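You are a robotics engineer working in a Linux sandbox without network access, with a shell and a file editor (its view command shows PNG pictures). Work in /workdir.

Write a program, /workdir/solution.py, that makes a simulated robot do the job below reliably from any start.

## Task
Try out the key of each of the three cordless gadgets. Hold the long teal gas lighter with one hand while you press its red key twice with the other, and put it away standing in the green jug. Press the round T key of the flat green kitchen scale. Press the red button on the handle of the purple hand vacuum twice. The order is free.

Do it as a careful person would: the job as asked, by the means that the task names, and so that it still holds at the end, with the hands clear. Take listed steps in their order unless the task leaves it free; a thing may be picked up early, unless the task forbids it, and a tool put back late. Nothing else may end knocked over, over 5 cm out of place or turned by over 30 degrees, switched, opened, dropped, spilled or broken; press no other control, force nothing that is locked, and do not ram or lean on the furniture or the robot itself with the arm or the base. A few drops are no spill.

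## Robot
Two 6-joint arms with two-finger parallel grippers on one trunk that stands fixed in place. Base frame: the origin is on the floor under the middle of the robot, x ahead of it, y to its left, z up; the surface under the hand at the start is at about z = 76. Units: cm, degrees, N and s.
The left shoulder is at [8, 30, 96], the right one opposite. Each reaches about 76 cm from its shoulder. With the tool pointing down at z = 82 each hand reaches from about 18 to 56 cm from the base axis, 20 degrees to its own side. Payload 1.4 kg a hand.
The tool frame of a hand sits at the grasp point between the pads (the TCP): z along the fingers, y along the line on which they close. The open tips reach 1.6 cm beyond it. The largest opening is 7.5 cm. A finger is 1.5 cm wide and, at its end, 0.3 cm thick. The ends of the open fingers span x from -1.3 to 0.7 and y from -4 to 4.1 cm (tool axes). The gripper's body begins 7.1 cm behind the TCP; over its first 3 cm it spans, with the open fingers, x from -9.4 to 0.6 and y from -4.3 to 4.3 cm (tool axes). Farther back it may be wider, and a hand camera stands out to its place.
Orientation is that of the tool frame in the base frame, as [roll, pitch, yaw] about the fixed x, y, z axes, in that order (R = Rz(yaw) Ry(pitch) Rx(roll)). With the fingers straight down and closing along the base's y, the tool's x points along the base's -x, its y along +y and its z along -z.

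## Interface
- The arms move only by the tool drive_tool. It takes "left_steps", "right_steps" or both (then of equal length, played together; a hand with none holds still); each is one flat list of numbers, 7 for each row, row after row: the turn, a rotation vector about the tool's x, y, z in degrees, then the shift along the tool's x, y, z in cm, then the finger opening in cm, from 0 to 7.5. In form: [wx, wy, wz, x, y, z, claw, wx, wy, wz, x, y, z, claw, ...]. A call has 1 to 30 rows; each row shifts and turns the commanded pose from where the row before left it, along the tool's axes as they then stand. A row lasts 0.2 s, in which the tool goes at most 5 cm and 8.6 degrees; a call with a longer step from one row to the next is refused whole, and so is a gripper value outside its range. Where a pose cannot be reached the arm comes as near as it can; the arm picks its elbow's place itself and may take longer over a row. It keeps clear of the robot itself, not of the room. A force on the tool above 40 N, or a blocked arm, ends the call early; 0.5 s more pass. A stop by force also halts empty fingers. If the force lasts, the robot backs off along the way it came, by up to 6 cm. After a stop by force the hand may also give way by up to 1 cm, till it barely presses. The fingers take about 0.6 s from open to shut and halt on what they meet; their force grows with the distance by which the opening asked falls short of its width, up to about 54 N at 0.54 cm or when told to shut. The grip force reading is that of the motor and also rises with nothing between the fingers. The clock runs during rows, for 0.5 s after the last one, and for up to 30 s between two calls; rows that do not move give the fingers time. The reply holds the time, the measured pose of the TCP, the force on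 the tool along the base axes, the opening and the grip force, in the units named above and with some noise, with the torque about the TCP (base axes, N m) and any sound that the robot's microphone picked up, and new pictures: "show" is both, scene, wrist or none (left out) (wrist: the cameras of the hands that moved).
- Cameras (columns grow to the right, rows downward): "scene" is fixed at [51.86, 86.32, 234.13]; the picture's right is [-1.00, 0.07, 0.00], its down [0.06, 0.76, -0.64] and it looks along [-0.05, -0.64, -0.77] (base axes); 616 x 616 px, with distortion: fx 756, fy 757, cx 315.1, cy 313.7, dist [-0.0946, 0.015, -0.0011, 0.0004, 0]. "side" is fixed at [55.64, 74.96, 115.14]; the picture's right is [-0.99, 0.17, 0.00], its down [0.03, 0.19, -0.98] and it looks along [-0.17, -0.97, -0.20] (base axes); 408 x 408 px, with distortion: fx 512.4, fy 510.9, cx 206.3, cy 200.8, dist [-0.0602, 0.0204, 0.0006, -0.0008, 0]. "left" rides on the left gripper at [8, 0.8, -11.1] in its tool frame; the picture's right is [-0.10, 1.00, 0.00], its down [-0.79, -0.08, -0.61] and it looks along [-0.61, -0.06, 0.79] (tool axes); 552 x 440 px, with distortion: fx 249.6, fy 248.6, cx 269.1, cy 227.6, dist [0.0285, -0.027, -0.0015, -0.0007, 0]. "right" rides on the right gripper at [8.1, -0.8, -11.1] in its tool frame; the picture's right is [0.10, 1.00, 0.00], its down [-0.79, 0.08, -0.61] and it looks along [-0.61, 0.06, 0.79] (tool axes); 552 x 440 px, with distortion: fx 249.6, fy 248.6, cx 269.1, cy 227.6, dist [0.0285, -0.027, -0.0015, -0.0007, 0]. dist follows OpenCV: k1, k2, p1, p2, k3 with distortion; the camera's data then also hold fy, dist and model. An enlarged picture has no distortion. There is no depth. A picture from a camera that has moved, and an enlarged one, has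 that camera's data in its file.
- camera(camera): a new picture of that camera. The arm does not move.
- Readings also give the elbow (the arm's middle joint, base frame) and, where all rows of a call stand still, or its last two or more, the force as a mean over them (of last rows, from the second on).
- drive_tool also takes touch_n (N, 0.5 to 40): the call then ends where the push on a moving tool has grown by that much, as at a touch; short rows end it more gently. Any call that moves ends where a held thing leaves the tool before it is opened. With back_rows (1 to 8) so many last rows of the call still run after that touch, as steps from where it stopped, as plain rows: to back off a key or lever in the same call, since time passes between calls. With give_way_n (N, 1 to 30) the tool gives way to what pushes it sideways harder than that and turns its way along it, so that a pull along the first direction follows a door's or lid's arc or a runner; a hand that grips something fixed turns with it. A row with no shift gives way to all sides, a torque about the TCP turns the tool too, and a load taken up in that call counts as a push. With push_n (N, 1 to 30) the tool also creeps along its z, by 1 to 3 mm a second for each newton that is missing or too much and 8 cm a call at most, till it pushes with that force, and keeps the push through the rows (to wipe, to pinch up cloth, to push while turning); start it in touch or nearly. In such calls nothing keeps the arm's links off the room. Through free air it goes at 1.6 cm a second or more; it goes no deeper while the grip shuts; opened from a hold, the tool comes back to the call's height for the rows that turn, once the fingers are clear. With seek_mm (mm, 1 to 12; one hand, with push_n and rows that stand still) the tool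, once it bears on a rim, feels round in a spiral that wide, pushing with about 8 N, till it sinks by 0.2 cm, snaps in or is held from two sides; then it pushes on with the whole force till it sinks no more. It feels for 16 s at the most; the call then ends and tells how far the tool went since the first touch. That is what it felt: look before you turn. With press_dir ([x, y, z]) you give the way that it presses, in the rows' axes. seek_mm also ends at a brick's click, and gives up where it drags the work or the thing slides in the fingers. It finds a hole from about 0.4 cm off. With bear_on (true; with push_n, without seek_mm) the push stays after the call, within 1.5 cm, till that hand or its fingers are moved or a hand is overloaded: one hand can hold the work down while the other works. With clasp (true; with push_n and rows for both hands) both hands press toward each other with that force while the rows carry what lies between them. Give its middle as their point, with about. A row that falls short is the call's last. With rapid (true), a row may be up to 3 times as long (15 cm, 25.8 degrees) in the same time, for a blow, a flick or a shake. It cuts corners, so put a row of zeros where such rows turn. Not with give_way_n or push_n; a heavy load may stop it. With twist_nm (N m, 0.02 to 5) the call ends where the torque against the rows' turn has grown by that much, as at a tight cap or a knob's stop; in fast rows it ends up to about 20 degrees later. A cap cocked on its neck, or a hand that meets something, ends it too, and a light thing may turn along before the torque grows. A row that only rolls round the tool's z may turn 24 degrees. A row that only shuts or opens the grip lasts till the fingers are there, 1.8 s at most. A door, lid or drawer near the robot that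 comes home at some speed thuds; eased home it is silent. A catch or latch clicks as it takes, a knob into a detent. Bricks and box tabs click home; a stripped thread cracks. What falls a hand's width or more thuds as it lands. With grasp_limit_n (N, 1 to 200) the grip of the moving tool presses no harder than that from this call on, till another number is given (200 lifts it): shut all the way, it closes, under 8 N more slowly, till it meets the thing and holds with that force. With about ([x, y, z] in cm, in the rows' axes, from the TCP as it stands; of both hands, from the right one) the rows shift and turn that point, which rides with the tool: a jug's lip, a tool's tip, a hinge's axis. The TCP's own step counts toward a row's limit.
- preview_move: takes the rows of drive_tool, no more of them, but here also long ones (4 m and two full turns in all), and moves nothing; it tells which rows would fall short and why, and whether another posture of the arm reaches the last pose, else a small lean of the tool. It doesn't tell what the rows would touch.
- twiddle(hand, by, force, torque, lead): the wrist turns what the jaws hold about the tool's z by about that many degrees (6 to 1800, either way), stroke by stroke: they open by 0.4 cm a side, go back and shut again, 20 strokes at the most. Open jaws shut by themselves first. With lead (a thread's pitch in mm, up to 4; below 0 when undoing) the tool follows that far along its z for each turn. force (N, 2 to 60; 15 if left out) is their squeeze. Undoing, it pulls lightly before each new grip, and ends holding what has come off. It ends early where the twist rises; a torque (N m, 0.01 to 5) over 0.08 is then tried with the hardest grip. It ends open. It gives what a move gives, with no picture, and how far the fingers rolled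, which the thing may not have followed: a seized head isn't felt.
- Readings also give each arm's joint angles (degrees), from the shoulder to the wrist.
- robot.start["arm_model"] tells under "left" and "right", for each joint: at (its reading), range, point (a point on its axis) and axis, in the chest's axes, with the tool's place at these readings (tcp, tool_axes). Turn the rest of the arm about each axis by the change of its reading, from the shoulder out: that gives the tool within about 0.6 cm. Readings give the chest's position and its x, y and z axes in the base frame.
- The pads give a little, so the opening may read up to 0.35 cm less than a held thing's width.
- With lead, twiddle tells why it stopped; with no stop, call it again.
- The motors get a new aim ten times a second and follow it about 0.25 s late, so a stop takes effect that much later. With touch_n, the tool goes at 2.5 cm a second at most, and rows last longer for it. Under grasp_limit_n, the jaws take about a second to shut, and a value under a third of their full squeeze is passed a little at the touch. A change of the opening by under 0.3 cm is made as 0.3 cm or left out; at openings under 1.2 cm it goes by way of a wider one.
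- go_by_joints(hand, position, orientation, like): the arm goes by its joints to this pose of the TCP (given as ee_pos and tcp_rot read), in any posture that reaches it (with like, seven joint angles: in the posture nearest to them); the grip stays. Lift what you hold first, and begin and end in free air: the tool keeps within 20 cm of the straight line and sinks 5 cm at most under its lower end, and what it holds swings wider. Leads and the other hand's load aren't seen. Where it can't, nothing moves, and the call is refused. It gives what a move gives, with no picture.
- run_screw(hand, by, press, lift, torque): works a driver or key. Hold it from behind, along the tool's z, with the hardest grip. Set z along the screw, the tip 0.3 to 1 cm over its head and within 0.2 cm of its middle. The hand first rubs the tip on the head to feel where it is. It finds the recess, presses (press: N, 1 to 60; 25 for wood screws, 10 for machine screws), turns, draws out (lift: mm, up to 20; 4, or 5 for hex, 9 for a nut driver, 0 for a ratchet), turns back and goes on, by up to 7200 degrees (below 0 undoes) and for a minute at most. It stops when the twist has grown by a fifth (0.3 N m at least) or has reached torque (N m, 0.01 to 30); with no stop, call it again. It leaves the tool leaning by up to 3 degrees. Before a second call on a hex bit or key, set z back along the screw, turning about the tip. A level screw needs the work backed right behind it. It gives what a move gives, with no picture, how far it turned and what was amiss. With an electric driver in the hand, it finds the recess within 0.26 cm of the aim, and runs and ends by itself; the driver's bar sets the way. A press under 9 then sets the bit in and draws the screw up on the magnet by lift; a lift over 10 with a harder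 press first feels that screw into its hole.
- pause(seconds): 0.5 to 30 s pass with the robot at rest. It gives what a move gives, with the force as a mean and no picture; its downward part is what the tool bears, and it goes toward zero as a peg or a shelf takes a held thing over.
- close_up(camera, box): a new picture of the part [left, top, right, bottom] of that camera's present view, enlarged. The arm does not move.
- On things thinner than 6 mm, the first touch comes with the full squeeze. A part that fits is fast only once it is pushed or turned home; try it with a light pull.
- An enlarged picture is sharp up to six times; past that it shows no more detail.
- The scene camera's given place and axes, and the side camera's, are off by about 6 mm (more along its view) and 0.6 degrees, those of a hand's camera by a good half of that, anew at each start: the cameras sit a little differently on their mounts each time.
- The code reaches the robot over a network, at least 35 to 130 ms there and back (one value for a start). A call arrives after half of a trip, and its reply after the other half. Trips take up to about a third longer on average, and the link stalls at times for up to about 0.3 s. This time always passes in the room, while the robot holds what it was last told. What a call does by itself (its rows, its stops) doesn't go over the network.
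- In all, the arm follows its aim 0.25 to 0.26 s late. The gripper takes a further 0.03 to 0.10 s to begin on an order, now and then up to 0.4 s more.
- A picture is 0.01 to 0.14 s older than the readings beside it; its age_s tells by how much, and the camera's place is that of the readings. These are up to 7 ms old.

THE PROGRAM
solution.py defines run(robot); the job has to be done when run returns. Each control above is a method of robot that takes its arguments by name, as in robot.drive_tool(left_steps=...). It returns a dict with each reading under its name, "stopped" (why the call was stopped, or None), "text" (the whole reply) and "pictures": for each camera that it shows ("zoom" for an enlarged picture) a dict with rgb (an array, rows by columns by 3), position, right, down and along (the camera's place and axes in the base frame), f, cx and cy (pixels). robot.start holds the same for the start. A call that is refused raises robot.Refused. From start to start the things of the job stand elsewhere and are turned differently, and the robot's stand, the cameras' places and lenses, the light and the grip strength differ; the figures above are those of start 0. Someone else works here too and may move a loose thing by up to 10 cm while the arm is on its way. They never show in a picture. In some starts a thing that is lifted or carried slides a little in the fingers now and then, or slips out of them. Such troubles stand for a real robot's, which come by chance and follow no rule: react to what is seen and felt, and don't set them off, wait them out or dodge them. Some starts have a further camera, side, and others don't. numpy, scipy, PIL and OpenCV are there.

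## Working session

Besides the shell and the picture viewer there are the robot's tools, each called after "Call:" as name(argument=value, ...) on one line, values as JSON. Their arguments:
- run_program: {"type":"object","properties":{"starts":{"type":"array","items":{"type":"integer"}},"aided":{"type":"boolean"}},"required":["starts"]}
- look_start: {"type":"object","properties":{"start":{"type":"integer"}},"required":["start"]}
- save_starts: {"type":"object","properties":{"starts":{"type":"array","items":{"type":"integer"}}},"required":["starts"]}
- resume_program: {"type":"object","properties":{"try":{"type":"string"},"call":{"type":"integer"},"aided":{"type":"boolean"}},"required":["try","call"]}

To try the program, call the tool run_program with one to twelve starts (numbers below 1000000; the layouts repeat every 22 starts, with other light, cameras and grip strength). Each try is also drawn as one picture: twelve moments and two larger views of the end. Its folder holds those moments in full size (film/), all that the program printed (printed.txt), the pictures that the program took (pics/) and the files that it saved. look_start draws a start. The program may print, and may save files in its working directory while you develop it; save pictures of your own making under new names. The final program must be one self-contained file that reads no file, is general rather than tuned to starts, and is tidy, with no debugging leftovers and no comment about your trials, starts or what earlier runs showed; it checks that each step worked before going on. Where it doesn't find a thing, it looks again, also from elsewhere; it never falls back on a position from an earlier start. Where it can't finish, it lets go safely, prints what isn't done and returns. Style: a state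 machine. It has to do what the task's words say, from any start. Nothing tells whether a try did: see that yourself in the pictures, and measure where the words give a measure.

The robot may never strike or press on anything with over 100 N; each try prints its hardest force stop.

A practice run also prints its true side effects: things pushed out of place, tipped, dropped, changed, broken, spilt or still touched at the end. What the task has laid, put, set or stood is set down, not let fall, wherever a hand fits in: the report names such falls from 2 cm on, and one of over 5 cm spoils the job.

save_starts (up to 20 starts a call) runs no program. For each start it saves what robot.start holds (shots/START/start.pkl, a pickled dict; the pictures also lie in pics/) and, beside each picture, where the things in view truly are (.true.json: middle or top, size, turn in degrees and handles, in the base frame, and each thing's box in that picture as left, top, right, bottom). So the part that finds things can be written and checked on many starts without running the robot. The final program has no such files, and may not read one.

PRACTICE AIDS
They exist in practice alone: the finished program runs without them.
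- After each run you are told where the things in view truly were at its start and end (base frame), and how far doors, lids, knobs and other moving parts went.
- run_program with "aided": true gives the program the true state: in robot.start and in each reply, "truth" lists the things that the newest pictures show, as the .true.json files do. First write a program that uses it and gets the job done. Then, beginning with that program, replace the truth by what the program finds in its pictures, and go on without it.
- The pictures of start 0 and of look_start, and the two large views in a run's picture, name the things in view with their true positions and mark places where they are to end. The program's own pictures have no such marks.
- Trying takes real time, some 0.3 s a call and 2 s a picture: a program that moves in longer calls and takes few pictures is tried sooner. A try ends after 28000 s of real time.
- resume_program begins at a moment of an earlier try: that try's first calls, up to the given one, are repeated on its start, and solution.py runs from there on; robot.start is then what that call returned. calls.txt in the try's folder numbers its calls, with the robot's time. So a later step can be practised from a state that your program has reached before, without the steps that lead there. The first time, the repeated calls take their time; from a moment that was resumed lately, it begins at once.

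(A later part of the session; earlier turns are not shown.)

```bash
cd /workdir/dev/src; cat c_view.py d_things.py
```

```text
# ---------------------------------------------------------------- pictures and calibration

class View:
    """One picture of a hand camera."""

    def __init__(self, picture, arm, arms):
        self.rgb, self.patches = picture["rgb"], {}
        self.arm, self.q, self.postures = arm, arm.q, {a: a.q for a in arms}
        axes = np.array([picture["right"], picture["down"], picture["along"]]).T
        self.mount = arm.pose(arm.read_q, False).inverse() @ Pose(np.array(picture["position"]), rot(rotvec(axes)))
        self.f = picture["f"]
        self.lens = np.array([[self.f, 0, picture["cx"]], [0, picture.get("fy", self.f), picture["cy"]], [0, 0, 1]])
        self.dist = np.array(picture.get("dist", np.zeros(5)), float)
        self.size = np.array(self.rgb.shape[1::-1])
        self.place()

    def place(self):
        """Work out where the camera and the arms truly were, by the present calibration."""
        self.camera = self.arm.pose(self.q) @ self.mount.nudged(self.arm.mount)
        middles, radii = (np.concatenate(part) for part in zip(*[a.balls(q, False) for a, q in self.postures.items()]))
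        ahead = self.camera.local(middles)[:, 2] > radii + 2
        self.in_the_way = middles[ahead], radii[ahead]

    def sees(self, points):
        """Which of the points lie in the picture with no part of the arms before them."""
        pixels = self.pixels(points)
        inside = ((pixels > 3) & (pixels < self.size - 4)).all(1) & (self.camera.local(points)[:, 2] > 3)
        return inside & in_sight(self.camera.p, points, *self.in_the_way)

    def pixels(self, points):
        local = self.camera.local(points)
        x, y = np.moveaxis(local[..., :2] / np.maximum(local[..., 2:], 1e-3), -1, 0)
        k1, k2, p1, p2, k3 = self.dist
        rr = np.minimum(x * x + y * y, 2.2)
        gain = 1 + rr * (k1 + rr * (k2 + rr * k3)) + 2 * (p1 * y + p2 * x)
        return np.stack([x * gain + p2 * rr, y * gain + p1 * rr], -1) * np.diag(self.lens)[:2] + self.lens[:2, 2]

    def rays(self, pixels):
        """Unit directions of the pixels in the camera's own axes."""
        flat = cv2.undistortPoints(np.array(pixels, float).reshape(-1, 1, 2), self.lens, self.dist)[:, 0]
        return unit(np.c_[flat, np.ones(len(flat))])

    def on_level(self, pixels, z):
        """Where the pixels' rays meet the level z."""
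        rays = self.rays(pixels) @ self.camera.R.T
        return self.camera.p + rays * (z - self.camera.p[2]) / np.minimum(rays[:, 2:], -1e-3)


GRIPPER_IN_PICTURE = np.array([[0.07, 1], [0.07, 0.68], [0.35, 0.39], [0.41, 0.39], [0.4, 0.67], [0.56, 0.67],
                               [0.55, 0.39], [0.62, 0.39], [0.9, 0.68], [0.9, 1]])
# A finger's end as its camera sees it, from the apex round; y counts from the pad.
FINGER_OUTLINE = np.array([[0.55, 0.2, 1.55], [0.55, 0.32, 1.55], [0.7, 0.55, -0.83], [0.7, 0.99, -2.28],
                           [-1.45, 0, 0.3], [-0.3, 0.04, 1.55], [0.55, 0.08, 1.55]])
# Usual values and likely spread of an arm's errors: joint offsets, camera shift, camera turn, base shift.
ARM_USUAL = np.r_[0, 0.5, -0.15, [0] * 12]
ARM_SPREAD = np.r_[0.4, 0.35, 0.35, 3.0, 3.0, 3.0, 0.25, 0.25, 0.7, [0.35] * 3, [0.1] * 3]
VIEW_SPREAD = np.r_[[0.05] * 3, [0.08] * 3]


def texture(view, level):
    """Spots of texture as (rays, descriptors): those of the picture, and those of its plan view of the level."""
    sift = cv2.SIFT_create(1200, contrastThreshold=0.012)
    grey = cv2.cvtColor(view.rgb, cv2.COLOR_RGB2GRAY)
    room = cv2.fillPoly(np.full_like(grey, 255), [np.int32(GRIPPER_IN_PICTURE * view.size)], 0)
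    grid = np.stack(np.meshgrid(np.arange(0, 45, 1 / 7), np.arange(-40, 40, 1 / 7), [level]), -1)[:, :, 0]
    grid[..., :2] += view.camera.p[:2]
    plan = view.pixels(grid).astype(np.float32)
    flat = [cv2.remap(image, plan, None, cv2.INTER_LINEAR) for image in (grey, room)]
    found = []
    for image, mask in ((grey, room), flat):
        spots, codes = sift.detectAndCompute(image, cv2.erode(mask, np.ones((7, 7))))
        pixels = np.array([spot.pt for spot in spots], np.float32).reshape(-1, 1, 2)
        if len(spots) > 20:
            pixels = pixels if image is grey else view.pixels(grid[0, 0] + np.c_[pixels[:, 0] / 7, np.zeros(len(spots))])
        found.append((view.rays(pixels), codes) if len(spots) > 20 else None)
    return found


def ray_miss(base, a, b):
    """The angle (rad) by which two rays from the ends of base fail to meet."""
    return (base * np.cross(a, b)).sum(-1) / np.hypot(length(np.cross(base, a)), length(np.cross(base, b)))


def match_features(views, level):
    """Spots of texture that two views share: the views' indices and the two rays of each."""
    features, matcher, pairs = [texture(view, level) for view in views], cv2.BFMatcher(), []
    for (i, j), kind in itertools.product(itertools.combinations(range(len(views)), 2), (0, 1)):
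        if features[i][kind] is None or features[j][kind] is None:
            continue
        (a, codes_a), (b, codes_b), one, two = features[i][kind], features[j][kind], views[i].camera, views[j].camera
        best = [m for m, second in matcher.knnMatch(codes_a, codes_b, k=2) if m.distance < 0.75 * second.distance]
        partner = {m.trainIdx: m.queryIdx for m in sorted(best, key=lambda m: -m.distance)}
        a, b = a[list(partner.values())], b[list(partner)]
        likely = np.abs(ray_miss(two.p - one.p, a @ one.R.T, b @ two.R.T)) < 0.1
        a, b = a[likely], b[likely]
        if len(a) >= 18:
            agree = cv2.findEssentialMat(a[:, :2] / a[:, 2:], b[:, :2] / b[:, 2:], np.eye(3), cv2.RANSAC, 0.999, 0.003)[1]
            keep = np.flatnonzero(agree)
            if len(keep) >= max(15, len(a) / 2):
                keep = keep[::1 + len(keep) // 50]
                pairs.append((np.full(len(keep), i), np.full(len(keep), j), a[keep], b[keep]))
    if len(pairs) < len(views):
        raise Setback("the hand cameras see too little texture to calibrate the arms")
    return [np.concatenate(part) for part in zip(*pairs)]


def find_fingertips(views):
    """The apexes of a hand's open fingers in tool axes, and their rays in that hand's camera.

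    The fingers stand still in the pictures, so they stay dark where all backgrounds are laid over each other.
    """
    view, arm, scale = views[0], views[0].arm, 3
    brightest = np.log(np.max([v.rgb.max(2) for v in views], 0) + np.float32(10))
    apexes, pixels = [], []
    for side in (-1, 1):
        outline = (FINGER_OUTLINE + [0, arm.gap / 2, 0]) * [1, side, 1]
        corners = view.pixels(arm.pose(view.q).at(outline))
        left, top = np.int32(corners[0]) - 40
        patch = cv2.resize(brightest[top:top + 90, left:left + 80], None, fx=scale, fy=scale)
        wedge = np.zeros((50 * scale, 40 * scale), np.float32)
        cv2.fillPoly(wedge, [np.int32(16 * scale * (corners - corners[0] + 20))], 1, shift=4)
        edges = cv2.GaussianBlur(wedge, (0, 0), 2.5 * scale) - cv2.GaussianBlur(wedge, (0, 0), 0.6 * scale)
        best = cv2.minMaxLoc(cv2.matchTemplate(patch, edges - edges.mean(), cv2.TM_CCORR))[3]
        apexes.append(outline[0])
        pixels.append((np.array(best) + 0.5) / scale - 0.5 + 20 + [left, top])
    return np.array(apexes), view.rays(pixels)


def calibrate(arms, views):
    """Fit the arms' joint offsets and camera mounts; return points that lie on the worktop.

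    The views have to agree on the room's texture, the worktop has to be level, and each camera has to see
    its own fingertips where they are.
    """
    level = arms[0].tool.p[2] - 12.0
    first, second, rays_a, rays_b = match_features(views, level)
    own = {arm: [k for k, view in enumerate(views) if view.arm is arm] for arm in arms}
    tips = {arm: find_fingertips([views[k] for k in own[arm]]) for arm in arms}
    count, f = len(arms) * len(ARM_SPREAD), views[0].f

    def errors(x, level):
        """In pixels: how the rays miss each other, the level and the fingertips. Also where they meet."""
        places, axes, at_tips = np.zeros((len(views), 3)), np.zeros((len(views), 3, 3)), []
        steps = x[count:-1].reshape(-1, 6) * VIEW_SPREAD
        for arm, values in zip(arms, ARM_USUAL + x[:count].reshape(len(arms), -1) * ARM_SPREAD):
            arm.offset, arm.mount, arm.shift = values[:6], values[6:12], np.zeros(3)
            arm.shift = arm.tool.p - arm.pose(arm.home).p + values[12:]
            mine = own[arm]
            camera = views[mine[0]].mount.nudged(arm.mount)
            p, R = arm.chain(np.array([views[k].q for k in mine]))[:2]
            places[mine], axes[mine] = p + R @ camera.p + steps[mine, :3], rot(steps[mine, 3:]) @ R @ camera.R
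            at_tips.append(f * (unit(camera.local(tips[arm][0])) - tips[arm][1]).ravel())
        a, b = np.einsum("nij,nj->ni", axes[first], rays_a), np.einsum("nij,nj->ni", axes[second], rays_b)
        base, normal = places[second] - places[first], np.cross(a, b)
        reach = (np.cross(base, b) * normal).sum(1) / (normal * normal).sum(1)
        points = places[first] + reach[:, None] * a
        off_level = f * length(normal) * (points[:, 2] - level - x[-1]) / np.maximum(places[first, 2] - level, 5) / 2
        return np.r_[f * ray_miss(base, a, b), np.where(a[:, 2] < -0.3, off_level, 99), np.ravel(at_tips)], points

    x = np.zeros(count + 6 * len(views) + 1)
    for turn, tolerance in enumerate((20, 10, 5, 2.5, 1.2, 1.2, 0.8, 0.6, 0.4, 0.4, 0.4)):
        if turn == 5:
            heights = errors(x, level)[1][:, 2]
            levels = arms[0].tool.p[2] - np.arange(4, 25, 0.25)
            level = levels[(np.abs(heights - levels[:, None]) < 0.75).sum(1).argmax()]
        error = errors(x, level)[0]
        J = np.array([errors(x + step, level)[0] - error for step in 1e-3 * np.eye(len(x))]).T / 1e-3
        weight = 1 / (tolerance ** 2 + error ** 2)
        weight[len(first):2 * len(first)] *= (turn >= 5) * (np.abs(error[len(first):2 * len(first)]) < 3 * tolerance)
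        x -= np.linalg.solve((J.T * weight) @ J + np.eye(len(x)), (J.T * weight) @ error + x)
    error, points = errors(x, level)
    miss, flat = np.abs(error[:len(first)]), np.abs(points[:, 2] - level - x[-1]) < 0.25
    if np.median(miss) > 0.5 or flat.sum() < 50:
        raise Setback("the hand cameras' views do not agree")
    for view in views:
        view.place()
    return points[flat & (miss < 0.5)]


# ---------------------------------------------------------------- the things and how to find them

# Hue from and to (half degrees), saturation from and to, least brightness.
COLOURS = {"red": (-7, 8, 135, 255, 35), "teal": (76, 102, 55, 255, 22), "green": (34, 78, 45, 255, 28),
           "mint": (33, 85, 28, 100, 60), "purple": (130, 172, 45, 150, 35)}
AROUND = np.array([heading(a)[:2] for a in range(0, 360, 15)])


def ring(radius, z):
    """Points round a level circle, as balls (x, y, z, radius) of no size."""
    return np.c_[AROUND * radius, np.full(len(AROUND), z), np.zeros(len(AROUND))]


def button(radius, height):
    return np.vstack([ring(radius, 0), ring(radius, -height)])


def block(xs, ys, zs, edge):
    """The corner balls of a block with rounded edges."""
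    return np.array([[*corner, edge] for corner in itertools.product(*[(a + edge, b - edge) for a, b in (xs, ys, zs)])])


def slab(xs, ys, z, corner):
    """The edge points of a level face with rounded corners."""
    return np.vstack([ring(corner, z) + [x, y, 0, 0] for x in (xs[0] + corner, xs[1] - corner)
                      for y in (ys[0] + corner, ys[1] - corner)])


# Each thing's axes start at the middle of its key's top (the jug's: of its mouth), with z up.
# parts: the colour and the convex shape of its body and of its key. bulk: capsules (end, end, radius) round it.
# rests: the ways it can lie, as a roll about its x and the height of its origin over the worktop.
Thing = namedtuple("Thing", "name parts bulk rests")
LIGHTER = Thing("lighter",
                [("teal", block((-8.0, 3.0), (-1.2, 1.2), (-3.85, -0.9), 0.6)), ("red", button(0.82, 0.75))],
                [((-6.6, 0, -2.3), (1.5, 0, -2.3), 1.7), ((3, 0, -2.3), (15.6, 0, -2.3), 0.5)],
                [(0, 3.8), (90, 1.2), (-90, 1.2)])
VACUUM = Thing("vacuum",
               [("purple", np.vstack([ring(radius, x)[:, [2, 0, 1, 3]] + [0, 0, -9.9, 0]
                                      for radius, x in ((4.7, 1.8), (5.2, -5), (4.6, -9), (3, -10.6))])),
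                ("red", button(0.8, 0.75))],
               [((-6, 0, -9.5), (10, 0, -9.8), 5.6), ((10, 0, -10.5), (24, 0, -12), 4.4), ((-8, 0, -2), (1, 0, -2), 1.7)],
               [(0, 15.4)])
SCALE = Thing("scale", [("mint", slab((-1.8, 14.2), (-2.25, 10.25), -0.3, 2.2)), ("dark", button(0.92, 0.2))],
              [((0.5, y, -3.3), (12, y, -3.3), 3.0) for y in (0, 4, 8)],
              [(0, 1.5)])
JUG = Thing("jug",
            [("green", np.vstack([ring(4.1, 0), ring(5.0, -6), ring(5.15, -10), ring(4.8, -13), ring(4.2, -15.8),
                                  [[9.3, 0, -2.5, 0.4], [9.3, 0, -8.6, 0.4]]]))],
            [((0, 0, -16), (0, 0, -4.5), 5.4)]
            + [(4 * heading(a) - 0.4 * UP, 4 * heading(a + 45) - 0.4 * UP, 0.6) for a in range(0, 360, 45)]
            + [((4, 0, -2.4), (9.3, 0, -2.4), 0.7), ((9.3, 0, -2.4), (9.3, 0, -9), 0.7)],
            [(0, 16.0)])
THINGS = (VACUUM, SCALE, LIGHTER, JUG)
ON_WORKTOP = np.array([10, 10, 0.12, 0.3, 0.3, 60])      # how freely a fit may shift and turn a thing that lies


def colour_mask(hsv, colour):
    hue, saturation, value = np.moveaxis(hsv.astype(int), 2, 0)
    if colour == "dark":
        mint = colour_mask(hsv, "mint")
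        return value < (0.6 * np.percentile(value[mint], 70) if mint.any() else 0)
    first, last, palest, fullest, darkest = COLOURS[colour]
    return ((hue - first) % 180 <= last - first) & (saturation >= palest) & (saturation <= fullest) & (value >= darkest)


def patches(view, colour):
    """The view's patches of a colour as (area, middle, border), the largest first."""
    if colour not in view.patches:
        hsv = cv2.cvtColor(cv2.GaussianBlur(view.rgb, (0, 0), 0.6 * np.sqrt(view.f / 250)), cv2.COLOR_RGB2HSV)
        mask = colour_mask(hsv, colour).astype(np.uint8)
        if colour != "dark":
            mask = cv2.morphologyEx(mask, cv2.MORPH_OPEN, np.ones((3, 3)))
        borders, nesting = cv2.findContours(mask, cv2.RETR_CCOMP, cv2.CHAIN_APPROX_NONE)
        found = [(cv2.contourArea(b), b[:, 0].mean(0), b[:, 0]) for k, b in enumerate(borders) if nesting[0, k, 3] < 0]
        view.patches[colour] = sorted([f for f in found if f[0] >= 10], key=lambda f: -f[0])
    return view.patches[colour]


def outline(view, colour, points, slack):
    """Normals of planes through the camera that touch the colour's patch within slack of the points."""
    if view.camera.local(points)[:, 2].min() < 3:
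        return None
    hull = cv2.convexHull(view.pixels(points).astype(np.float32))
    reach = slack * view.f / length(points.mean(0) - view.camera.p)
    most = 1.5 * cv2.contourArea(hull) + reach * cv2.arcLength(hull, True)
    near = [p for p in patches(view, colour) if p[0] < most and cv2.pointPolygonTest(hull, tuple(p[1]), True) > -reach]
    if not near:
        return None
    near = [p for p in near if p[0] > 0.06 * near[0][0]][:1 if colour in ("red", "dark") else 5]
    rays = view.rays(cv2.convexHull(np.vstack([p[2] for p in near])))
    extent = (rays[:, :2] / rays[:, 2:] @ AROUND.T).max(0) + 0.5 / view.f
    return unit(np.c_[AROUND, -extent]) @ view.camera.R.T


def fit(thing, views, guess, spread, slacks=(3.0, 1.2, 0.5), axes=np.eye(3)):
    """Move a thing's shapes from a guess till they touch its outlines in the views.

    spread tells how freely it may shift along and turn about the axes.
    Returns the pose, and for each part how many tangents agree with it and how many ought to.
    """
    pose, freedom = guess, np.kron(np.eye(2), axes) / spread
    for slack in slacks:
        outlines = [(k, view, balls, outline(view, colour, pose.at(balls[:, :3]), slack + balls[:, 3].max()))
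                    for k, (colour, balls) in enumerate(thing.parts) for view in views]
        for tolerance in slack * np.array([0.5, 0.3, 0.2, 0.15]):
            curvature = freedom @ freedom.T
            slope = curvature @ np.r_[pose.p - guess.p, rotvec(pose.R @ guess.R.T)]
            agree = np.zeros((len(thing.parts), 2))
            for k, view, balls, normals in outlines:
                points = pose.at(balls[:, :3])
                if normals is None:
                    agree[k, 1] += len(AROUND) * view.sees(points).all()
                    continue
                beyond = normals @ (points - view.camera.p).T + balls[:, 3]
                touching = balls[beyond.argmax(1)]
                points, error = pose.at(touching[:, :3]) + normals * touching[:, 3:], beyond.max(1)
                shown, blur = view.sees(points), 0.8 * length(points - view.camera.p) / view.f
                if thing is JUG:                 # the far side of its rim shows no green
                    shown &= (touching[:, 2] < 0) | (touching[:, :2] @ unit(pose.local(view.camera.p)[:2]) > -0.5)
                J = np.c_[normals, np.radians(np.cross(points - pose.p, normals))]
                weight = shown / (tolerance ** 2 + blur ** 2 + error ** 2)
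                curvature, slope = curvature + (J.T * weight) @ J, slope + (J.T * weight) @ error
                agree[k] += (shown & (np.abs(error) < 0.2 + 0.03 * np.ptp(balls[:, 1]) + 1.5 * blur)).sum(), shown.sum()
            step = -np.linalg.solve(curvature, slope)
            pose = Pose(pose.p + step[:3], rot(step[3:]) @ pose.R)
    return pose, agree


def convincing(agree, part=0):
    """Whether one part's outline bears a fit out, and the other's does not speak against it."""
    return agree[part, 0] >= 10 and agree[:, 0].sum() >= 0.55 * agree[:, 1].sum()


def search(thing, views, counter):
    """The pose of a thing that rests on the worktop anywhere in the views, or None."""
    colour, body = thing.parts[0]
    middle, spots, best, best_score = body[:, :3].mean(0), [], None, 0
    for view in views:
        for area, centre, _ in patches(view, colour)[:3]:
            spot = view.on_level(centre, counter + thing.rests[0][1] + middle[2])[0]
            size = area * (length(spot - view.camera.p) / view.f) ** 2
            if size > 0.1 * np.sort(np.ptp(body[:, :3], axis=0))[1:].prod() and length(spot[:2]) < 100:
                spots.append((area, spot, view))
    tried = []
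    for _, spot, view in sorted(spots, key=lambda s: -s[0]):
        if any(length(spot - other) < 3 for other in tried) or len(tried) == 4:
            continue
        tried.append(spot)
        some = [view] + [v for v in views if v is not view and v.sees(spot[None])[0]][-4:]
        for (roll, height), yaw in itertools.product(thing.rests, range(0, 360, 45)):
            R = rot([0, 0, yaw]) @ rot([roll, 0, 0])
            pose, agree = fit(thing, some, Pose(np.r_[(spot - R @ middle)[:2], counter + height], R), ON_WORKTOP)
            score = (1.5 * agree[:, 0] - 0.5 * agree[:, 1]).sum()
            if convincing(agree) and score > best_score:
                best, best_score = pose, score
    return best


def handle_in_jug(view, jug):
    """Whether the view shows the lighter's teal handle just over the jug's mouth."""
    spot = jug.at([0, 0, 4])
    scale = view.f / length(spot - view.camera.p)
    return any(area > 5 * scale ** 2 and length(middle - view.pixels(spot)) < 7 * scale
               for area, middle, _ in patches(view, "teal"))
```

```bash
cd /workdir/dev/src; cat e_rig.py; sed -n 1,270p f_job.py
```

```text
# ---------------------------------------------------------------- moving and looking

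CAMERA = np.array([8.0, 0.0, -11.1])                     # a hand's camera, tool axes
CLEAR_SIGHT = unit([-0.25, 0.0, 1.0])                    # the middle of what it sees beyond the fingers


class Rig:
    """The robot's two arms: their motion, readings, sounds and pictures."""

    def __init__(self, robot):
        self.robot = robot
        self.left, self.right = self.arms = [Arm(robot.start, hand) for hand in HANDS]
        self.clicks = 0
        self.counter = -np.inf           # height of the worktop
        self.obstacles = {}              # name: capsules (end, end, radius)

    def other(self, arm):
        return self.right if arm is self.left else self.left

    def note(self, reply):
        for arm in self.arms:
            arm.note(reply)
        self.clicks += (reply.get("heard") or "").count("click")
        return reply

    def drive(self, aims, pace=1.0, rest=1):
        """Command the arms along straight lines in joint space. aims maps an arm to one posture or several."""
        ways = {arm: np.vstack([arm.aim, aims[arm]]) for arm in aims}
        swing = max(np.abs(np.diff(way, axis=0)).max() * (len(way) - 1) for way in ways.values())
        for count in itertools.count(1 + int(swing / (8 * pace))):
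            rows = {arm: arm.rows(way, count, rest) for arm, way in ways.items()}
            if all(length(r[:, :3]).max() <= 8.4 * pace and length(r[:, 3:6]).max() <= 4.5 * pace
                   for r in rows.values()):
                break
        for first in range(0, count + rest, 30):
            part = {arm.hand + "_steps": r[first:first + 30].ravel().tolist() for arm, r in rows.items()}
            reply = self.note(self.robot.drive_tool(**part))
            if reply["stopped"] or "out of reach" in reply["text"]:
                for arm in ways:
                    arm.aim = arm.read_q
                raise Setback("a move ended early: %s" % (reply["stopped"] or "out of reach"))
        for arm, way in ways.items():
            arm.aim = way[-1]

    def set_gap(self, arm, gap):
        if abs(gap - arm.asked_gap) + abs(gap - arm.gap) > 0.2:
            arm.asked_gap = gap
            self.drive({arm: arm.aim}, rest=3)

    def clearance(self, arm, q, ignore=(), margin=1.2):
        """The least room that the arm has to the worktop, the things on it and the other arm."""
        middles, radii = arm.balls(q)
        room = middles[..., 2] - self.counter - 0.2
        for name, capsules in self.obstacles.items():
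            for a, b, radius in capsules if name not in ignore else ():
                share = np.clip((middles - a) @ (b - a) / ((b - a) @ (b - a)), 0, 1)
                room = np.minimum(room, length(middles - a - share[..., None] * (b - a)) - radius - margin)
        if "arm" not in ignore:
            others, their_radii = self.other(arm).balls(self.other(arm).q)
            room = np.minimum(room, (length(middles[..., None, :] - others) - their_radii).min(-1) - 1.0)
        return (room - radii).min(-1)

    def route(self, arm, goal):
        """Postures that lead to goal, raising the arm at the shoulder on the way where that is needed.

        Where the start or the goal is close to something, the way may be as close, but only near them.
        """
        ends = np.array([arm.q, goal])
        places, spare = arm.chain(ends)[0], self.clearance(arm, ends) - 0.3
        for lifts in sorted(itertools.product((0, 6, 12, 20, 30), repeat=2), key=sum):
            way = [arm.q, arm.q - lifts[0] * SHOULDER, goal - lifts[1] * SHOULDER, goal]
            qs = np.vstack([np.linspace(a, b, 3 + int(np.abs(b - a).max() / 3)) for a, b in zip(way, way[1:])])
            least = (spare + 0.1 * length(arm.chain(qs)[0][:, None] - places)).min(1)
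            if (self.clearance(arm, qs) >= np.minimum(least, 1.0)).all():
                return [q for q, lift in zip(way[1:], (*lifts, 1)) if lift]
        return None

    def travel(self, arm, goal, pace=1.0):
        way = self.route(arm, goal)
        if way is None:
            raise Setback("no free way for the %s arm" % arm.hand)
        arm.trail = []
        for q in way[:-1]:
            self.drive({arm: q}, pace, rest=0)
        self.drive({arm: goal + FRICTION * np.clip(goal - arm.q, -1, 1)}, pace)

    def step(self, arm, q, pace=0.3):
        """One short move to a posture."""
        self.drive({arm: arm.aim_for(q)}, pace, rest=2)

    def steer(self, arm, goal):
        """One short move to a pose."""
        q = arm.solve(goal, arm.q, margin=1.0)
        if q is None:
            raise Setback("the %s arm cannot reach a pose" % arm.hand)
        arm.trail.append(arm.q)
        self.step(arm, q)

    def retreat(self, arm):
        """Go back the way the arm came till it is clear of everything."""
        while arm.trail and self.clearance(arm, arm.q) < 0.5:
            self.step(arm, arm.trail.pop())

    def settle(self, arm, goal, tolerance=0.2):
        for _ in range(4):
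            if length(arm.pose().p - goal.p) > tolerance:
                self.steer(arm, goal)

    def free_posture(self, arm, goal, room=0.0, seed=None, **leeway):
        """A posture for the pose that leaves so much room, or None."""
        q = arm.solve(goal, seed)
        return q if q is not None and self.clearance(arm, q, **leeway) >= room else None

    def vantage(self, arm, points, skip=0):
        """A posture from which the arm's camera has the points in plain sight, or None."""
        target, other = points.mean(0), self.other(arm)
        toward, found = bearing(target - arm.shoulder), []
        for distance, tilt, turn, roll in itertools.product(
                range(24, 80, 6), (25, 40, 55, 70), (0, 30, -30), (0, 80 * arm.side, -80 * arm.side)):
            R = leaning(toward + turn, tilt, roll)
            eye = target - distance * R @ CLEAR_SIGHT
            goal, rays = Pose(eye - R @ CAMERA, R), unit((points - eye) @ R)
            if goal.p[2] < self.counter + 20 or (np.abs(rays - CLEAR_SIGHT)[:, :2] > [0.28, 0.6]).any():
                continue
            if any(length(eye - e) < 12 for e in found) or not in_sight(eye, points, *other.balls(other.q, False)).all():
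                continue
            q = self.free_posture(arm, goal, 2.0)
            if q is not None and q[2] > 48 and self.route(arm, q):
                found.append(eye)
                if len(found) > skip:
                    return q
        return None

    def look(self, arm):
        self.note(self.robot.pause(seconds=0.5))         # the soft joints swing out
        reply = self.note(self.robot.camera(camera=arm.hand))
        return View(reply["pictures"][arm.hand], arm, self.arms)

    def zoom(self, view, points, margin):
        """An enlarged picture of the points, or the view itself if they fill too much of it."""
        pixels = view.pixels(np.atleast_2d(points))
        low, high = pixels.min(0) - margin, pixels.max(0) + margin
        half = view.size / 2 * max(((high - low) / view.size).max(), 0.2)
        if half[0] > 0.4 * view.size[0]:
            return view
        middle = np.clip((low + high) / 2, half, view.size - half)
        reply = self.robot.close_up(camera=view.arm.hand, box=[int(v) for v in np.r_[middle - half, middle + half]])
        return View(self.note(reply)["pictures"]["zoom"], view.arm, self.arms)


# ---------------------------------------------------------------- the job

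# Fingertip places and (bearing, tilt, roll) from which the hands look over the worktop.
SURVEY = {"left": [(38, 22, 102, -20, 10, 0), (40, 12, 110, -40, 25, 0), (44, 10, 104, -25, 25, 75),
                   (44, 8, 100, -75, 32, -20), (43, 10, 101, 5, 28, 25), (46, 4, 100, -30, 20, 0)],
          "right": [(40, -30, 102, 0, 10, 0), (41, -42, 108, -22, 22, 0), (46, -32, 105, 0, 25, 80),
                    (46, -28, 101, 60, 32, 30), (46, -32, 102, -60, 28, -10), (46, -26, 103, 10, 20, -50)]}
RAISE = np.array([0, -20, -5, 15, 0, 0])                 # takes a hand up from where it starts
# Ways to take the lighter. lean: of the fingers toward its nozzle; slant: of the fingers away from the robot;
# side: 1 with the camera over the nozzle, else -1; back: the distance behind its key.
Grip = namedtuple("Grip", "lean slant side back")
WORKING_GRIPS = [Grip(lean, slant, 1, 2.5) for slant in (0, 5, 10) for lean in (30, 25, 20)]
SHIFTING_GRIPS = [Grip(lean, slant, side, back) for slant in (0, 10, 20, 30) for back in (2.5, -1.5, 5.0)
                  for lean in (10, 0, -10, -20, -30, 20, 30) for side in (1, -1)]
OPENING = 4.6                                            # of the fingers as they go round its handle
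NOZZLE_TIP = np.array([16.0, 0.0, -2.3])                 # in the lighter's axes
LIGHTER_BALLS = np.array([[x, 0, -2.3, 1.7] for x in (-6.5, -4, -1, 1.5)]
                         + [[x, 0, -2.3, 0.6] for x in (5, 8, 11, 13.5, 15.5)])
IN_HAND = np.array([0.6, 0.2, 0.6, 2, 8, 2])             # how freely a fit may shift and turn it, tool axes
JUG_DEPTH = 15.2                                         # from the jug's mouth to just over its bottom
PRESS_FORCES = (7, 11, 15, 19, 23, 28)
HOVER = 3.5                                              # from where a hand takes its last look at a key


def body_points(thing, pose):
    return pose.at(np.vstack([balls[:, :3] for _, balls in thing.parts]))


def finger_edge(key, R):
    """The point of the shut fingers' end that meets a key first, in tool axes."""
    return FINGERTIP + np.tanh(-5 * key.R[:, 2] @ R) * [0.4, 0.25, 0]


def fingertip_on(key, R, height):
    """The tool pose with axes R whose shut fingers are over the key's middle.

    The first 1.5 cm of the height go straight up from the key, the rest back along the fingers.
    """
    return Pose(key.at([0, 0, min(height, 1.5)]) - R @ (finger_edge(key, R) + [0, 0, max(height - 1.5, 0)]), R)


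def between_pads(held):
    """The lighter's pose in tool axes once the pads have centred it and turned two of its faces square."""
    face = max(held.R.T[1:], key=lambda axis: abs(axis[1]))
    R = rot(np.degrees(np.cross(face, [0, np.sign(face[1]), 0]))) @ held.R
    middle = np.array([held.local(np.zeros(3))[0], 0, -2.3])
    return Pose(held.at(middle) * [1, 0, 1] - R @ middle, R)


class Job:
    """The state machine. Each state is a method that returns the next state."""

    def __init__(self, robot):
        self.rig = Rig(robot)
        self.holder, self.presser = self.rig.right, self.rig.left
        self.worktop = None                              # points seen on the worktop
        self.poses = {}                                  # where the things lie, by name
        self.presses = {"vacuum": 2, "scale": 1, "lighter": 2}
        self.held = None                                 # the lighter's pose in the holder's tool axes
        self.stowed = False
        self.tries = Counter()                           # how often each state was entered

    def run(self):
        state = self.survey
        while state:
            self.tries[state] += 1
            try:
                state = state()
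            except (Setback, self.rig.robot.Refused) as trouble:
                print("%s: %s" % (state.__name__, trouble))
                state = None if state == self.finish else self.recover if self.tries[self.recover] < 25 else self.finish
        for name, count in self.presses.items():
            if count > 0:
                print("Not done: the %s's key still needs %d press(es)." % (name, count))
        if not self.stowed:
            print("Not done: the lighter is not standing in the jug.")

    # ---- states

    def survey(self):
        """Look over the worktop with both hands, calibrate the arms and find the things."""
        rig, views = self.rig, []
        if self.tries[self.survey] == 1:
            rig.drive({arm: arm.home + RAISE for arm in rig.arms})
        for places in zip(*[SURVEY[arm.hand] for arm in rig.arms]):
            rig.drive({arm: arm.solve(self.survey_pose(place), true=False) for arm, place in zip(rig.arms, places)})
            views += [rig.look(arm) for arm in rig.arms]
        self.worktop = calibrate(rig.arms, views)
        rig.counter = np.median(self.worktop[:, 2])
        for thing in THINGS:
            self.spot(thing, views)
        return self.choose

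    def choose(self):
        """Go on with the first step that is still due and has not been tried too often."""
        if self.worktop is None:
            return self.survey if self.tries[self.survey] < 3 else None
        holding = self.held is not None
        steps = [(self.seek, 2, len(self.poses) < len(THINGS)),
                 (self.try_vacuum, 7, self.presses["vacuum"] > 0 and not holding),
                 (self.try_scale, 6, self.presses["scale"] > 0 and not holding),
                 (self.pick_up, 10, not self.stowed and not holding),
                 (self.try_lighter, 10, self.presses["lighter"] > 0 and holding),
                 (self.stow, 6, holding)]
        return next((state for state, most, due in steps if due and self.tries[state] < most), self.finish)

    def seek(self):
        """Look again for what the survey did not show."""
        for thing in THINGS:
            if thing.name not in self.poses:
                self.locate(thing)
        return self.choose

    def try_vacuum(self):
        self.try_key(VACUUM)
        if self.presses["vacuum"] == -1:
            print("The vacuum's key bounced and clicked once too often, so it gets switched off again.")
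            self.presses["vacuum"] = 1
        return self.choose

    def try_scale(self):
        self.try_key(SCALE)
        return self.choose

    def pick_up(self):
        """Take the lighter off the worktop by its handle."""
        rig, arm = self.rig, self.holder
        self.park(self.presser)
        rig.set_gap(arm, 7.5)
        self.locate(JUG)
        self.locate(LIGHTER)
        rig.set_gap(arm, OPENING)
        grip, q = self.plan_grip(self.poses["lighter"], WORKING_GRIPS + SHIFTING_GRIPS, (1.2, 0.5, -0.2))
        if grip is None:
            raise Setback("no way to take the lighter")
        rig.travel(arm, q)
        rig.steer(arm, self.grip_pose(self.poses["lighter"], grip, 4.0))
        lighter = self.confirm(LIGHTER, rig.look(arm))
        for height in (2.5, 1.2, 0.3):
            rig.steer(arm, self.grip_pose(lighter, grip, height))
        rig.settle(arm, self.grip_pose(lighter, grip, 0))
        rig.set_gap(arm, 3.4)
        rig.set_gap(arm, 0.0)
        if not 1.8 < arm.gap < 3.4:
            raise Setback("the fingers did not close on the lighter's handle")
        self.hold(between_pads(arm.pose().inverse() @ lighter))
        for height in (2.0, 4.0):
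            rig.steer(arm, self.grip_pose(lighter, grip, height))
        self.check_hold()
        return self.choose if grip in WORKING_GRIPS else self.shift

    def shift(self):
        """Lay the lighter where it can be taken with a grip that leaves its key free, or at least a handier one."""
        self.lay_down([WORKING_GRIPS[:1], WORKING_GRIPS[2::3], SHIFTING_GRIPS[:4], []])
        return self.choose

    def try_lighter(self):
        """Hold the lighter out low over the worktop and press its key once with the other hand."""
        rig, holder, presser = self.rig, self.holder, self.presser
        rig.set_gap(presser, 0.0)
        shown, poke, q = self.plan_showing()
        if q is None:
            return self.shift
        if shown is not holder.q:
            self.park(presser)
            rig.travel(holder, shown, 0.5)
            self.check_hold()
        rig.travel(presser, q)
        before = self.carried()
        rig.steer(presser, fingertip_on(before, before.R @ poke, HOVER))
        view = rig.look(presser)
        self.check_hold(view)
        if length(self.carried().p - before.p) > 1.2:
            raise Setback("the lighter has slid in the fingers")
        aim, R = self.sight_key(view), self.carried().R @ poke
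        self.press(LIGHTER, presser, R, lambda: self.carried().shifted(aim), holder)
        return self.choose

    def stow(self):
        """Lower the lighter into the jug, nozzle first, while the other hand's camera watches."""
        rig, holder, watcher = self.rig, self.holder, self.presser
        self.park(watcher)
        plan, entry = self.plan_stowing()
        rig.travel(holder, entry, 0.5)
        q = rig.vantage(watcher, self.poses["jug"].at([[0, 0, -8], [0, 0, 0], [0, 0, 20]]))
        if q is None:
            raise Setback("no place from which to watch the jug")
        rig.travel(watcher, q)
        for depths in ((-3,), (-1, 2, 5, 8, 10.5), (12.5, 14.3, JUG_DEPTH)):
            self.watch_stowing()
            for depth in depths:
                rig.steer(holder, self.stowing_pose(plan, depth))
        tool = holder.pose()
        self.hold(None)
        for gap in (holder.gap + 0.6, holder.gap + 1.6, holder.gap + 2.8, 7.5):
            rig.set_gap(holder, gap)
        for back in (4, 8):
            rig.steer(holder, tool.nudged([0, 0, -back, 0, 0, 0]))
        return self.verify

    def verify(self):
        """See whether the lighter's handle stands out of the jug."""
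        rig, jug = self.rig, self.poses["jug"]
        rig.obstacles["lighter"] = [(jug.at([0, 0, 2]), jug.at([0, 0, 5]), 5.5)]
        for arm in rig.arms:
            view = self.look_at(arm, jug.at([[0, 0, -4], [0, 0, 10]]))
            if view is not None and handle_in_jug(view, jug):
                self.stowed = True
                return self.choose
        del rig.obstacles["lighter"]
        print("verify: the lighter is not in the jug")
        return self.choose

    def recover(self):
        """Let go of what is not held properly, bring the hands clear and see whether the lighter fell."""
        rig, holder = self.rig, self.holder
        rig.note(rig.robot.pause(seconds=1.0))
        fallen = self.carried() if self.held is not None and holder.gap < 1.0 else None
        if fallen is not None:
            self.hold(None)
        if self.held is None and holder.gap > 1.0:
            rig.set_gap(holder, max(holder.asked_gap, OPENING))
        for arm in rig.arms:
            rig.retreat(arm)
        if fallen is None:
            return self.choose
        self.poses["lighter"] = Pose(np.r_[fallen.p[:2], rig.counter + 3.8], rot(UP * bearing(fallen.R[:, 0])))
        return self.verify if length((fallen.at(NOZZLE_TIP) - self.poses["jug"].p)[:2]) < 8 else self.choose

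    def finish(self):
        """Lay the lighter down if it is still held, and take the hands away."""
        if self.held is not None:
            self.lay_down([[]])
        for arm in self.rig.arms:
            self.park(arm)

    # ---- knowing where things are

    def remember(self, thing, pose):
        self.poses[thing.name] = pose
        self.rig.obstacles[thing.name] = [(pose.at(a), pose.at(b), radius) for a, b, radius in thing.bulk]

    def rest_height(self, thing, pose):
        return self.rig.counter + thing.rests[0 if pose.R[2, 2] > 0.7 else 1][1]

    def find(self, thing, views):
        """The pose of a lying thing in the views, near its known place or else anywhere, or None."""
        if thing.name in self.poses:
            pose = self.poses[thing.name]
            pose = pose._replace(p=np.r_[pose.p[:2], self.rest_height(thing, pose)])
            pose, agree = fit(thing, views, pose, ON_WORKTOP * [1, 1, 1, 1, 1, 0.1])
            if convincing(agree):
                return pose
        return search(thing, views, self.rig.counter)

    def spot(self, thing, views):
        """Note where the views show a thing; tell whether they do."""
        pose = self.find(thing, views)
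        if pose is not None:
            self.remember(thing, pose)
        return pose is not None

    def confirm(self, thing, view):
        """The pose of a thing as a last look shows it, if that is where the hand expects it."""
        expected = body_points(thing, self.poses[thing.name])
        if not self.spot(thing, [view]):
            self.rig.retreat(view.arm)
            self.locate(thing)
            raise Setback("the %s was out of sight" % thing.name)
        if length(body_points(thing, self.poses[thing.name]) - expected).mean() > 1.5:
```

```bash
cd /workdir/dev/src; sed -n 270,580p f_job.py
```

```text
        if length(body_points(thing, self.poses[thing.name]) - expected).mean() > 1.5:
            raise Setback("the %s is not where it was" % thing.name)
        return self.poses[thing.name]

    def look_at(self, arm, points, skip=0):
        """A view of the points by the arm's camera, or None."""
        q = self.rig.vantage(arm, points, skip)
        if q is None:
            return None
        self.rig.travel(arm, q)
        return self.rig.look(arm)

    def locate(self, thing):
        """Look at a thing afresh: where it was, from two sides if need be, then all over the worktop."""
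        rig, last = self.rig, self.poses.get(thing.name)
        lookers = [arm for arm in (rig.arms if thing is SCALE else rig.arms[::-1]) if not len(arm.load)]
        for skip in (0, 1) if last else ():
            view = self.look_at(lookers[0], body_points(thing, last), skip)
            if view is not None and self.spot(thing, [view]):
                return
        for arm in lookers:
            views = []
            for place in SURVEY[arm.hand]:
                q = rig.free_posture(arm, self.survey_pose(place), 1.0)
                if q is not None and rig.route(arm, q):
                    rig.travel(arm, q)
                    views.append(rig.look(arm))
                    if self.spot(thing, views[-2:]):
                        return
            self.park(arm)
        raise Setback("the %s is not in sight" % thing.name)

    def survey_pose(self, place):
        return Pose(np.array(place[:3], float) + UP * (self.rig.left.tool.p[2] - 88.5), leaning(*place[3:]))

    def park(self, arm):
        q = np.r_[0, arm.home[1:4], 90, 0] + RAISE
        if np.abs(q - arm.q).max() > 3:
            self.rig.travel(arm, q)

    def front_edge(self, y):
        """The x at which the worktop begins, at this y."""
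        nearest = np.argsort(np.abs(self.worktop[:, 1] - y))[:len(self.worktop) // 3]
        return np.percentile(self.worktop[nearest, 0], 2)

    # ---- pressing keys

    def try_key(self, thing):
        """Press the key of a thing that lies on the worktop once."""
        rig = self.rig
        if thing.name not in self.poses:
            self.locate(thing)
        key = self.poses[thing.name]
        arm = min(rig.arms, key=lambda a: length(a.shoulder - key.p) - 6 * a.side)
        self.park(rig.other(arm))
        rig.set_gap(arm, 0.0)
        R, q = self.plan_poke(arm, key)
        rig.travel(arm, q)
        rig.steer(arm, fingertip_on(key, R, HOVER))
        view = rig.look(arm)
        self.confirm(thing, view)
        key = self.measure_key(thing, view)
        self.press(thing, arm, R, lambda: key)

    def plan_poke(self, arm, key):
        """The most upright tool axes that can press a key from above, and a posture over it."""
        rig, toward = self.rig, bearing(key.p - arm.shoulder)
        for tilt, turn, roll in itertools.product(range(15, 66, 5), (0, 15, -15), (90 * arm.side, -90 * arm.side)):
            R = leaning(toward + turn, tilt, roll)
            q = rig.free_posture(arm, fingertip_on(key, R, HOVER + 3), 1.0)
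            low = None if q is None else rig.free_posture(arm, fingertip_on(key, R, 0), -1.4, q)
            if low is not None and min(q[2], low[2]) > 75 - 0.7 * tilt:
                return R, q
        raise Setback("a key is out of reach")

    def measure_key(self, thing, view):
        """The key's pose, from an enlarged picture of it."""
        pose, key = self.poses[thing.name], thing._replace(parts=thing.parts[1:])
        pose = pose._replace(p=np.r_[pose.p[:2], self.rest_height(thing, pose)])
        zoom = self.rig.zoom(view, body_points(key, pose), 30)
        pose, agree = fit(key, [zoom], pose, np.array([1, 1, 0.1, 0.1, 0.1, 0.1]), (1.0, 0.4))
        if not convincing(agree):
            raise Setback("the %s's key is not plain to see" % thing.name)
        return pose

    def sight_key(self, view):
        """By how much the presser's own camera sees the held lighter's key off its supposed place."""
        supposed = self.carried()
        zoom = self.rig.zoom(view, supposed.at([[3, 0, -2], [-2, 0, -1]]), 25)
        pose, agree = fit(LIGHTER, [view, zoom], supposed, np.array([0.4, 0.4, 0.4, 2, 2, 2]), (2.0, 1.0, 0.5))
        if agree[1, 0] < 20:
            raise Setback("the lighter's key is not plain to see")
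        return pose.p - supposed.p

    def press(self, thing, arm, R, key, brace=None):
        """Press a key once from over it. key() tells its pose; brace is the arm that holds the thing."""
        rig, heard = self.rig, self.rig.clicks
        try:
            rig.steer(arm, fingertip_on(key(), R, 1.5))
            for _ in range(3):
                if length(self.tip_offset(arm, key()) - [0, 0, 1]) > 0.3:
                    rig.step(arm, self.tip_over(arm, key(), 1.0), 0.15)
            if rig.clicks == heard:
                self.push(arm, key, brace)
            rig.steer(arm, fingertip_on(key(), R, HOVER + 2))
        finally:
            self.presses[thing.name] -= rig.clicks - heard
        if rig.clicks == heard:
            raise Setback("the %s's key did not click" % thing.name)

    def tip_offset(self, arm, key):
        """Where the fingertip is in the key's axes."""
        return key.local(arm.pose().at(finger_edge(key, arm.pose().R)))

    def tip_over(self, arm, key, height):
        """A near posture that has the fingertip so high over the key's middle."""
        tip = key.at(self.tip_offset(arm, key))
        return arm.q + arm.turn_for(tip, key.at([0, 0, height]) - tip)

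    def push(self, arm, key, brace):
        """Go down on a key and wind the joints up for more and more force till it clicks, then lift off.

        Touch and first push are one stroke: a fingertip that lingers on a light key trembles and clicks it twice.
        """
        rig, heard = self.rig, self.rig.clicks
        slack = {a: a.aim_for(self.tip_over(a, key(), -0.2)) if a is arm else a.aim for a in (arm, brace) if a}
        for force in PRESS_FORCES:
            load = force * key().R[:, 2]
            wound = {a: slack[a] + a.windup(key().p, -load if a is arm else load) for a in slack}
            rig.drive({a: [slack[a], wound[a]] for a in slack} if force == PRESS_FORCES[0] else wound, 0.2)
            offset = self.tip_offset(arm, key())
            if rig.clicks > heard or offset[2] < -2.0 or length(offset[:2]) > 1.2:
                break
        lift = arm.turn_for(key().p, 3.0 * key().R[:, 2])
        rig.drive({a: [slack[a], slack[a] + lift * (a is arm)] for a in slack}, 0.4)

    # ---- handling the lighter

    def hold(self, held):
        """Note how the lighter lies in the holder's fingers, or with None that it is let go."""
        self.held = held
        self.holder.load = NO_LOAD if held is None else np.c_[held.at(LIGHTER_BALLS[:, :3]), LIGHTER_BALLS[:, 3]]
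        self.rig.obstacles.pop("lighter", None)

    def carried(self):
        return self.holder.pose() @ self.held

    def check_hold(self, side_view=None):
        """See how the lighter lies in the fingers now. A view from the side tells best how it has pivoted."""
        view, tool = self.rig.look(self.holder), self.holder.pose()
        if self.holder.gap < 1.0:
            raise Setback("the lighter slipped out")
        for pivot in (0, 20, -20, 40, -40):
            pose, agree = fit(LIGHTER, [view], tool.nudged([0, 0, 0, 0, pivot, 0]) @ self.held, IN_HAND, axes=tool.R)
            if convincing(agree) or convincing(agree, 1):
                break
        else:
            raise Setback("the held lighter is not plain to see")
        if side_view is not None:
            seen, agree = fit(LIGHTER, [side_view], pose, IN_HAND * [2, 5, 2, 0.5, 1, 0.5], axes=tool.R)
            if convincing(agree):
                pose = fit(LIGHTER, [view], Pose(pose.p, seen.R), IN_HAND * [1, 1, 1, 1, 0.1, 1], axes=tool.R)[0]
        self.hold(tool.inverse() @ pose)

    def grip_pose(self, lighter, grip, height):
        along = heading(bearing(lighter.R[:, 0]))
        slant = np.copysign(grip.slant, np.cross(lighter.p - self.holder.shoulder, along)[2])
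        axes = frame(rot(-slant * along) @ UP, along)
        R = axes @ frame(rot([0, -grip.lean, 0]) @ -UP, np.array([grip.side, 0.0, 0.0]))
        middle = np.r_[lighter.at([-grip.back, 0, -2.3])[:2], self.rig.counter + 1.5]
        return Pose(middle + (0.65 + grip.slant / 35) * axes[:, 2] + height * UP, R)

    def plan_grip(self, lighter, grips, margins=(1.2,)):
        """The first of the grips that the holder can make, and a posture over it."""
        rig, arm = self.rig, self.holder
        for margin, grip in itertools.product(margins, grips):
            q = rig.free_posture(arm, self.grip_pose(lighter, grip, 0), ignore=["lighter"], margin=margin)
            q = None if q is None else rig.free_posture(arm, self.grip_pose(lighter, grip, 6), 0.0, q, margin=margin)
            if q is not None:
                return grip, q
        return None, None

    def places(self):
        """Poses in which the held lighter could lie along the front of the worktop, the nearest first."""
        now, places = self.carried(), []
        roll, height = min(LIGHTER.rests, key=lambda rest: (self.held.R @ rot([-rest[0], 0, 0]))[2, 2])
        for y in range(-48, -5, 2):
            edge = self.front_edge(y)
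            for inward, yaw in itertools.product((3, 5, 7, 9), range(-110, 120, 15)):
                R = rot([0, 0, yaw]) @ rot([roll, 0, 0])
                lighter = Pose(np.array([edge + inward, y, self.rig.counter + height]), R)
                if min(lighter.at(NOZZLE_TIP)[0], lighter.at([-5, 0, -2.3])[0] - 2) > edge:
                    places.append(lighter)
        return sorted(places, key=lambda p: length(p.p - now.p) + 0.15 * length(rotvec(p.R @ now.R.T)))

    def plan_laying(self, wishes):
        """Where to lay the lighter, and a posture over that place.

        Each wish lists grips, of which one has to be possible there; the first wish that can be met counts.
        """
        rig, arm, reachable = self.rig, self.holder, []
        for lighter in self.places():
            goal = lighter @ self.held.inverse()
            q = rig.free_posture(arm, goal.shifted(0.8 * UP), 0.0)
            q = None if q is None else rig.free_posture(arm, goal.shifted(4 * UP), 1.0, q)
            if q is not None:
                reachable.append((lighter, q))
        for grips, (lighter, q) in itertools.product(wishes, reachable):
            with unloaded(arm):
                suits = not grips or all(self.plan_grip(lighter.shifted(error), grips)[0]
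                                         for error in ([1, 0, 0], [0, -1, 0], [0, 1, 0]))
            if suits and rig.route(arm, q):
                return lighter, q
        raise Setback("no place to lay the lighter")

    def lay_down(self, wishes):
        rig, arm = self.rig, self.holder
        self.park(self.presser)
        lighter, q = self.plan_laying(wishes)
        goal = lighter @ self.held.inverse()
        rig.travel(arm, q, 0.5)
        self.check_hold()
        goal = goal.shifted(lighter.at([-2.5, 0, -2.3]) - (goal @ self.held).at([-2.5, 0, -2.3]))
        for height in (2.0, 0.8, 0.0):
            rig.steer(arm, goal.shifted(height * UP))
        self.hold(None)
        rig.set_gap(arm, OPENING)
        self.remember(LIGHTER, lighter)
        rig.steer(arm, goal.shifted(4 * UP))

    def plan_showing(self):
        """The holder's posture for the press, the presser's tool axes in the lighter's, and the presser's posture."""
        holder, now = self.holder, self.holder.q
        try:
            for holder.q, room in self.showings():
                lighter = self.carried()
                for lean, around, side in itertools.product((50, 45, 55, 60), (0, 25, -25), (1, -1)):
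                    poke = rot([0, 0, around]) @ frame(rot([0, lean, 0]) @ -UP, np.array([0.0, side, 0.0]))
                    over, on = (fingertip_on(lighter, lighter.R @ poke, height) for height in (HOVER + 2, 0))
                    q = self.rig.free_posture(self.presser, over, 0.3)
                    low = None if q is None else self.presser.solve(on, q, margin=8)
                    if low is not None and self.hand_room(low) >= room:
                        return holder.q, poke, q
        finally:
            holder.q = now
        return None, None, None

    def showings(self):
        """Postures that hold the lighter out to the presser, the best first, each with the room to keep."""
        rig, holder = self.rig, self.holder
        if length(self.presser.pose().p - self.carried().p) < 12:
            yield holder.q, 1.0
        y = holder.shoulder[1] / 2
        for rolls, room in itertools.product(((10, 20, 35), (60, -30, -45, 80)), (2.0, 1.0)):
            for roll, yaw, inward in itertools.product(rolls, (90, 70, 110, 45), (7, 5, 3)):
                place = np.array([self.front_edge(y) + inward, y, rig.counter + 8.5])
                lighter = Pose(place, rot([0, 0, yaw]) @ rot([-roll, 0, 0]))
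                q = rig.free_posture(holder, lighter @ self.held.inverse(), 1.0, ignore=["arm"])
                if q is not None and q[2] > 45:
                    yield q, room

    def hand_room(self, q):
        """The room between the holder, its load aside, and the presser at posture q."""
        (a, ra), (b, rb) = self.presser.balls(q), self.holder.balls(self.holder.q, False)
        return (length(a[:, None] - b) - ra[:, None] - rb).min()

    def stowing_pose(self, plan, depth):
        """The tool pose that has the nozzle's tip so deep in the jug, through the middle of its mouth."""
        toward, lean = plan
        lean = min(np.radians(lean), np.arctan2(2.2, max(depth, 1e-3)))
        down = heading(toward) * np.sin(lean) - UP * np.cos(lean)
        fingers = self.held.R[2] * [0, 1, 1]
        R = frame(down, heading(toward)) @ frame([1, 0, 0], fingers).T
        return Pose(self.poses["jug"].p + down * depth / np.cos(lean) - R @ NOZZLE_TIP, R) @ self.held.inverse()

    def plan_stowing(self):
        """The bearing and lean with which the lighter can enter the jug, and a posture over it."""
        rig, arm = self.rig, self.holder
        toward = bearing(self.poses["jug"].p - arm.shoulder)
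        for lean, turn in itertools.product((8, 16, 24, 32, 40, 0), (0, 15, -15, 30, -30, 45, -45)):
            plan = toward + turn, lean
            entry = q = rig.free_posture(arm, self.stowing_pose(plan, -4), 0.5, ignore=["arm"])
            with unloaded(arm):
                for depth in (0, 5, 10, JUG_DEPTH):
                    q = None if q is None else rig.free_posture(arm, self.stowing_pose(plan, depth), -1.0, q, ignore=["arm"])
            if q is not None:
                return plan, entry
        raise Setback("no way to put the lighter into the jug")

    def watch_stowing(self):
        """Check that the jug is still where it was, and see how the lighter lies in the fingers."""
        rig, jug = self.rig, self.poses["jug"]
        view = rig.look(self.presser)
        seen = self.find(JUG, [rig.zoom(view, body_points(JUG, jug), 20)]) or self.find(JUG, [view])
        if seen is None:
            rig.retreat(self.holder)
            self.locate(JUG)
            raise Setback("the jug was out of sight")
        if length(seen.p - jug.p) > 1.8:
            self.remember(JUG, seen)
            raise Setback("the jug is not where it was")
        self.check_hold(rig.zoom(view, body_points(LIGHTER, self.carried()), 20))


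def run(robot):
    Job(robot).run()
```

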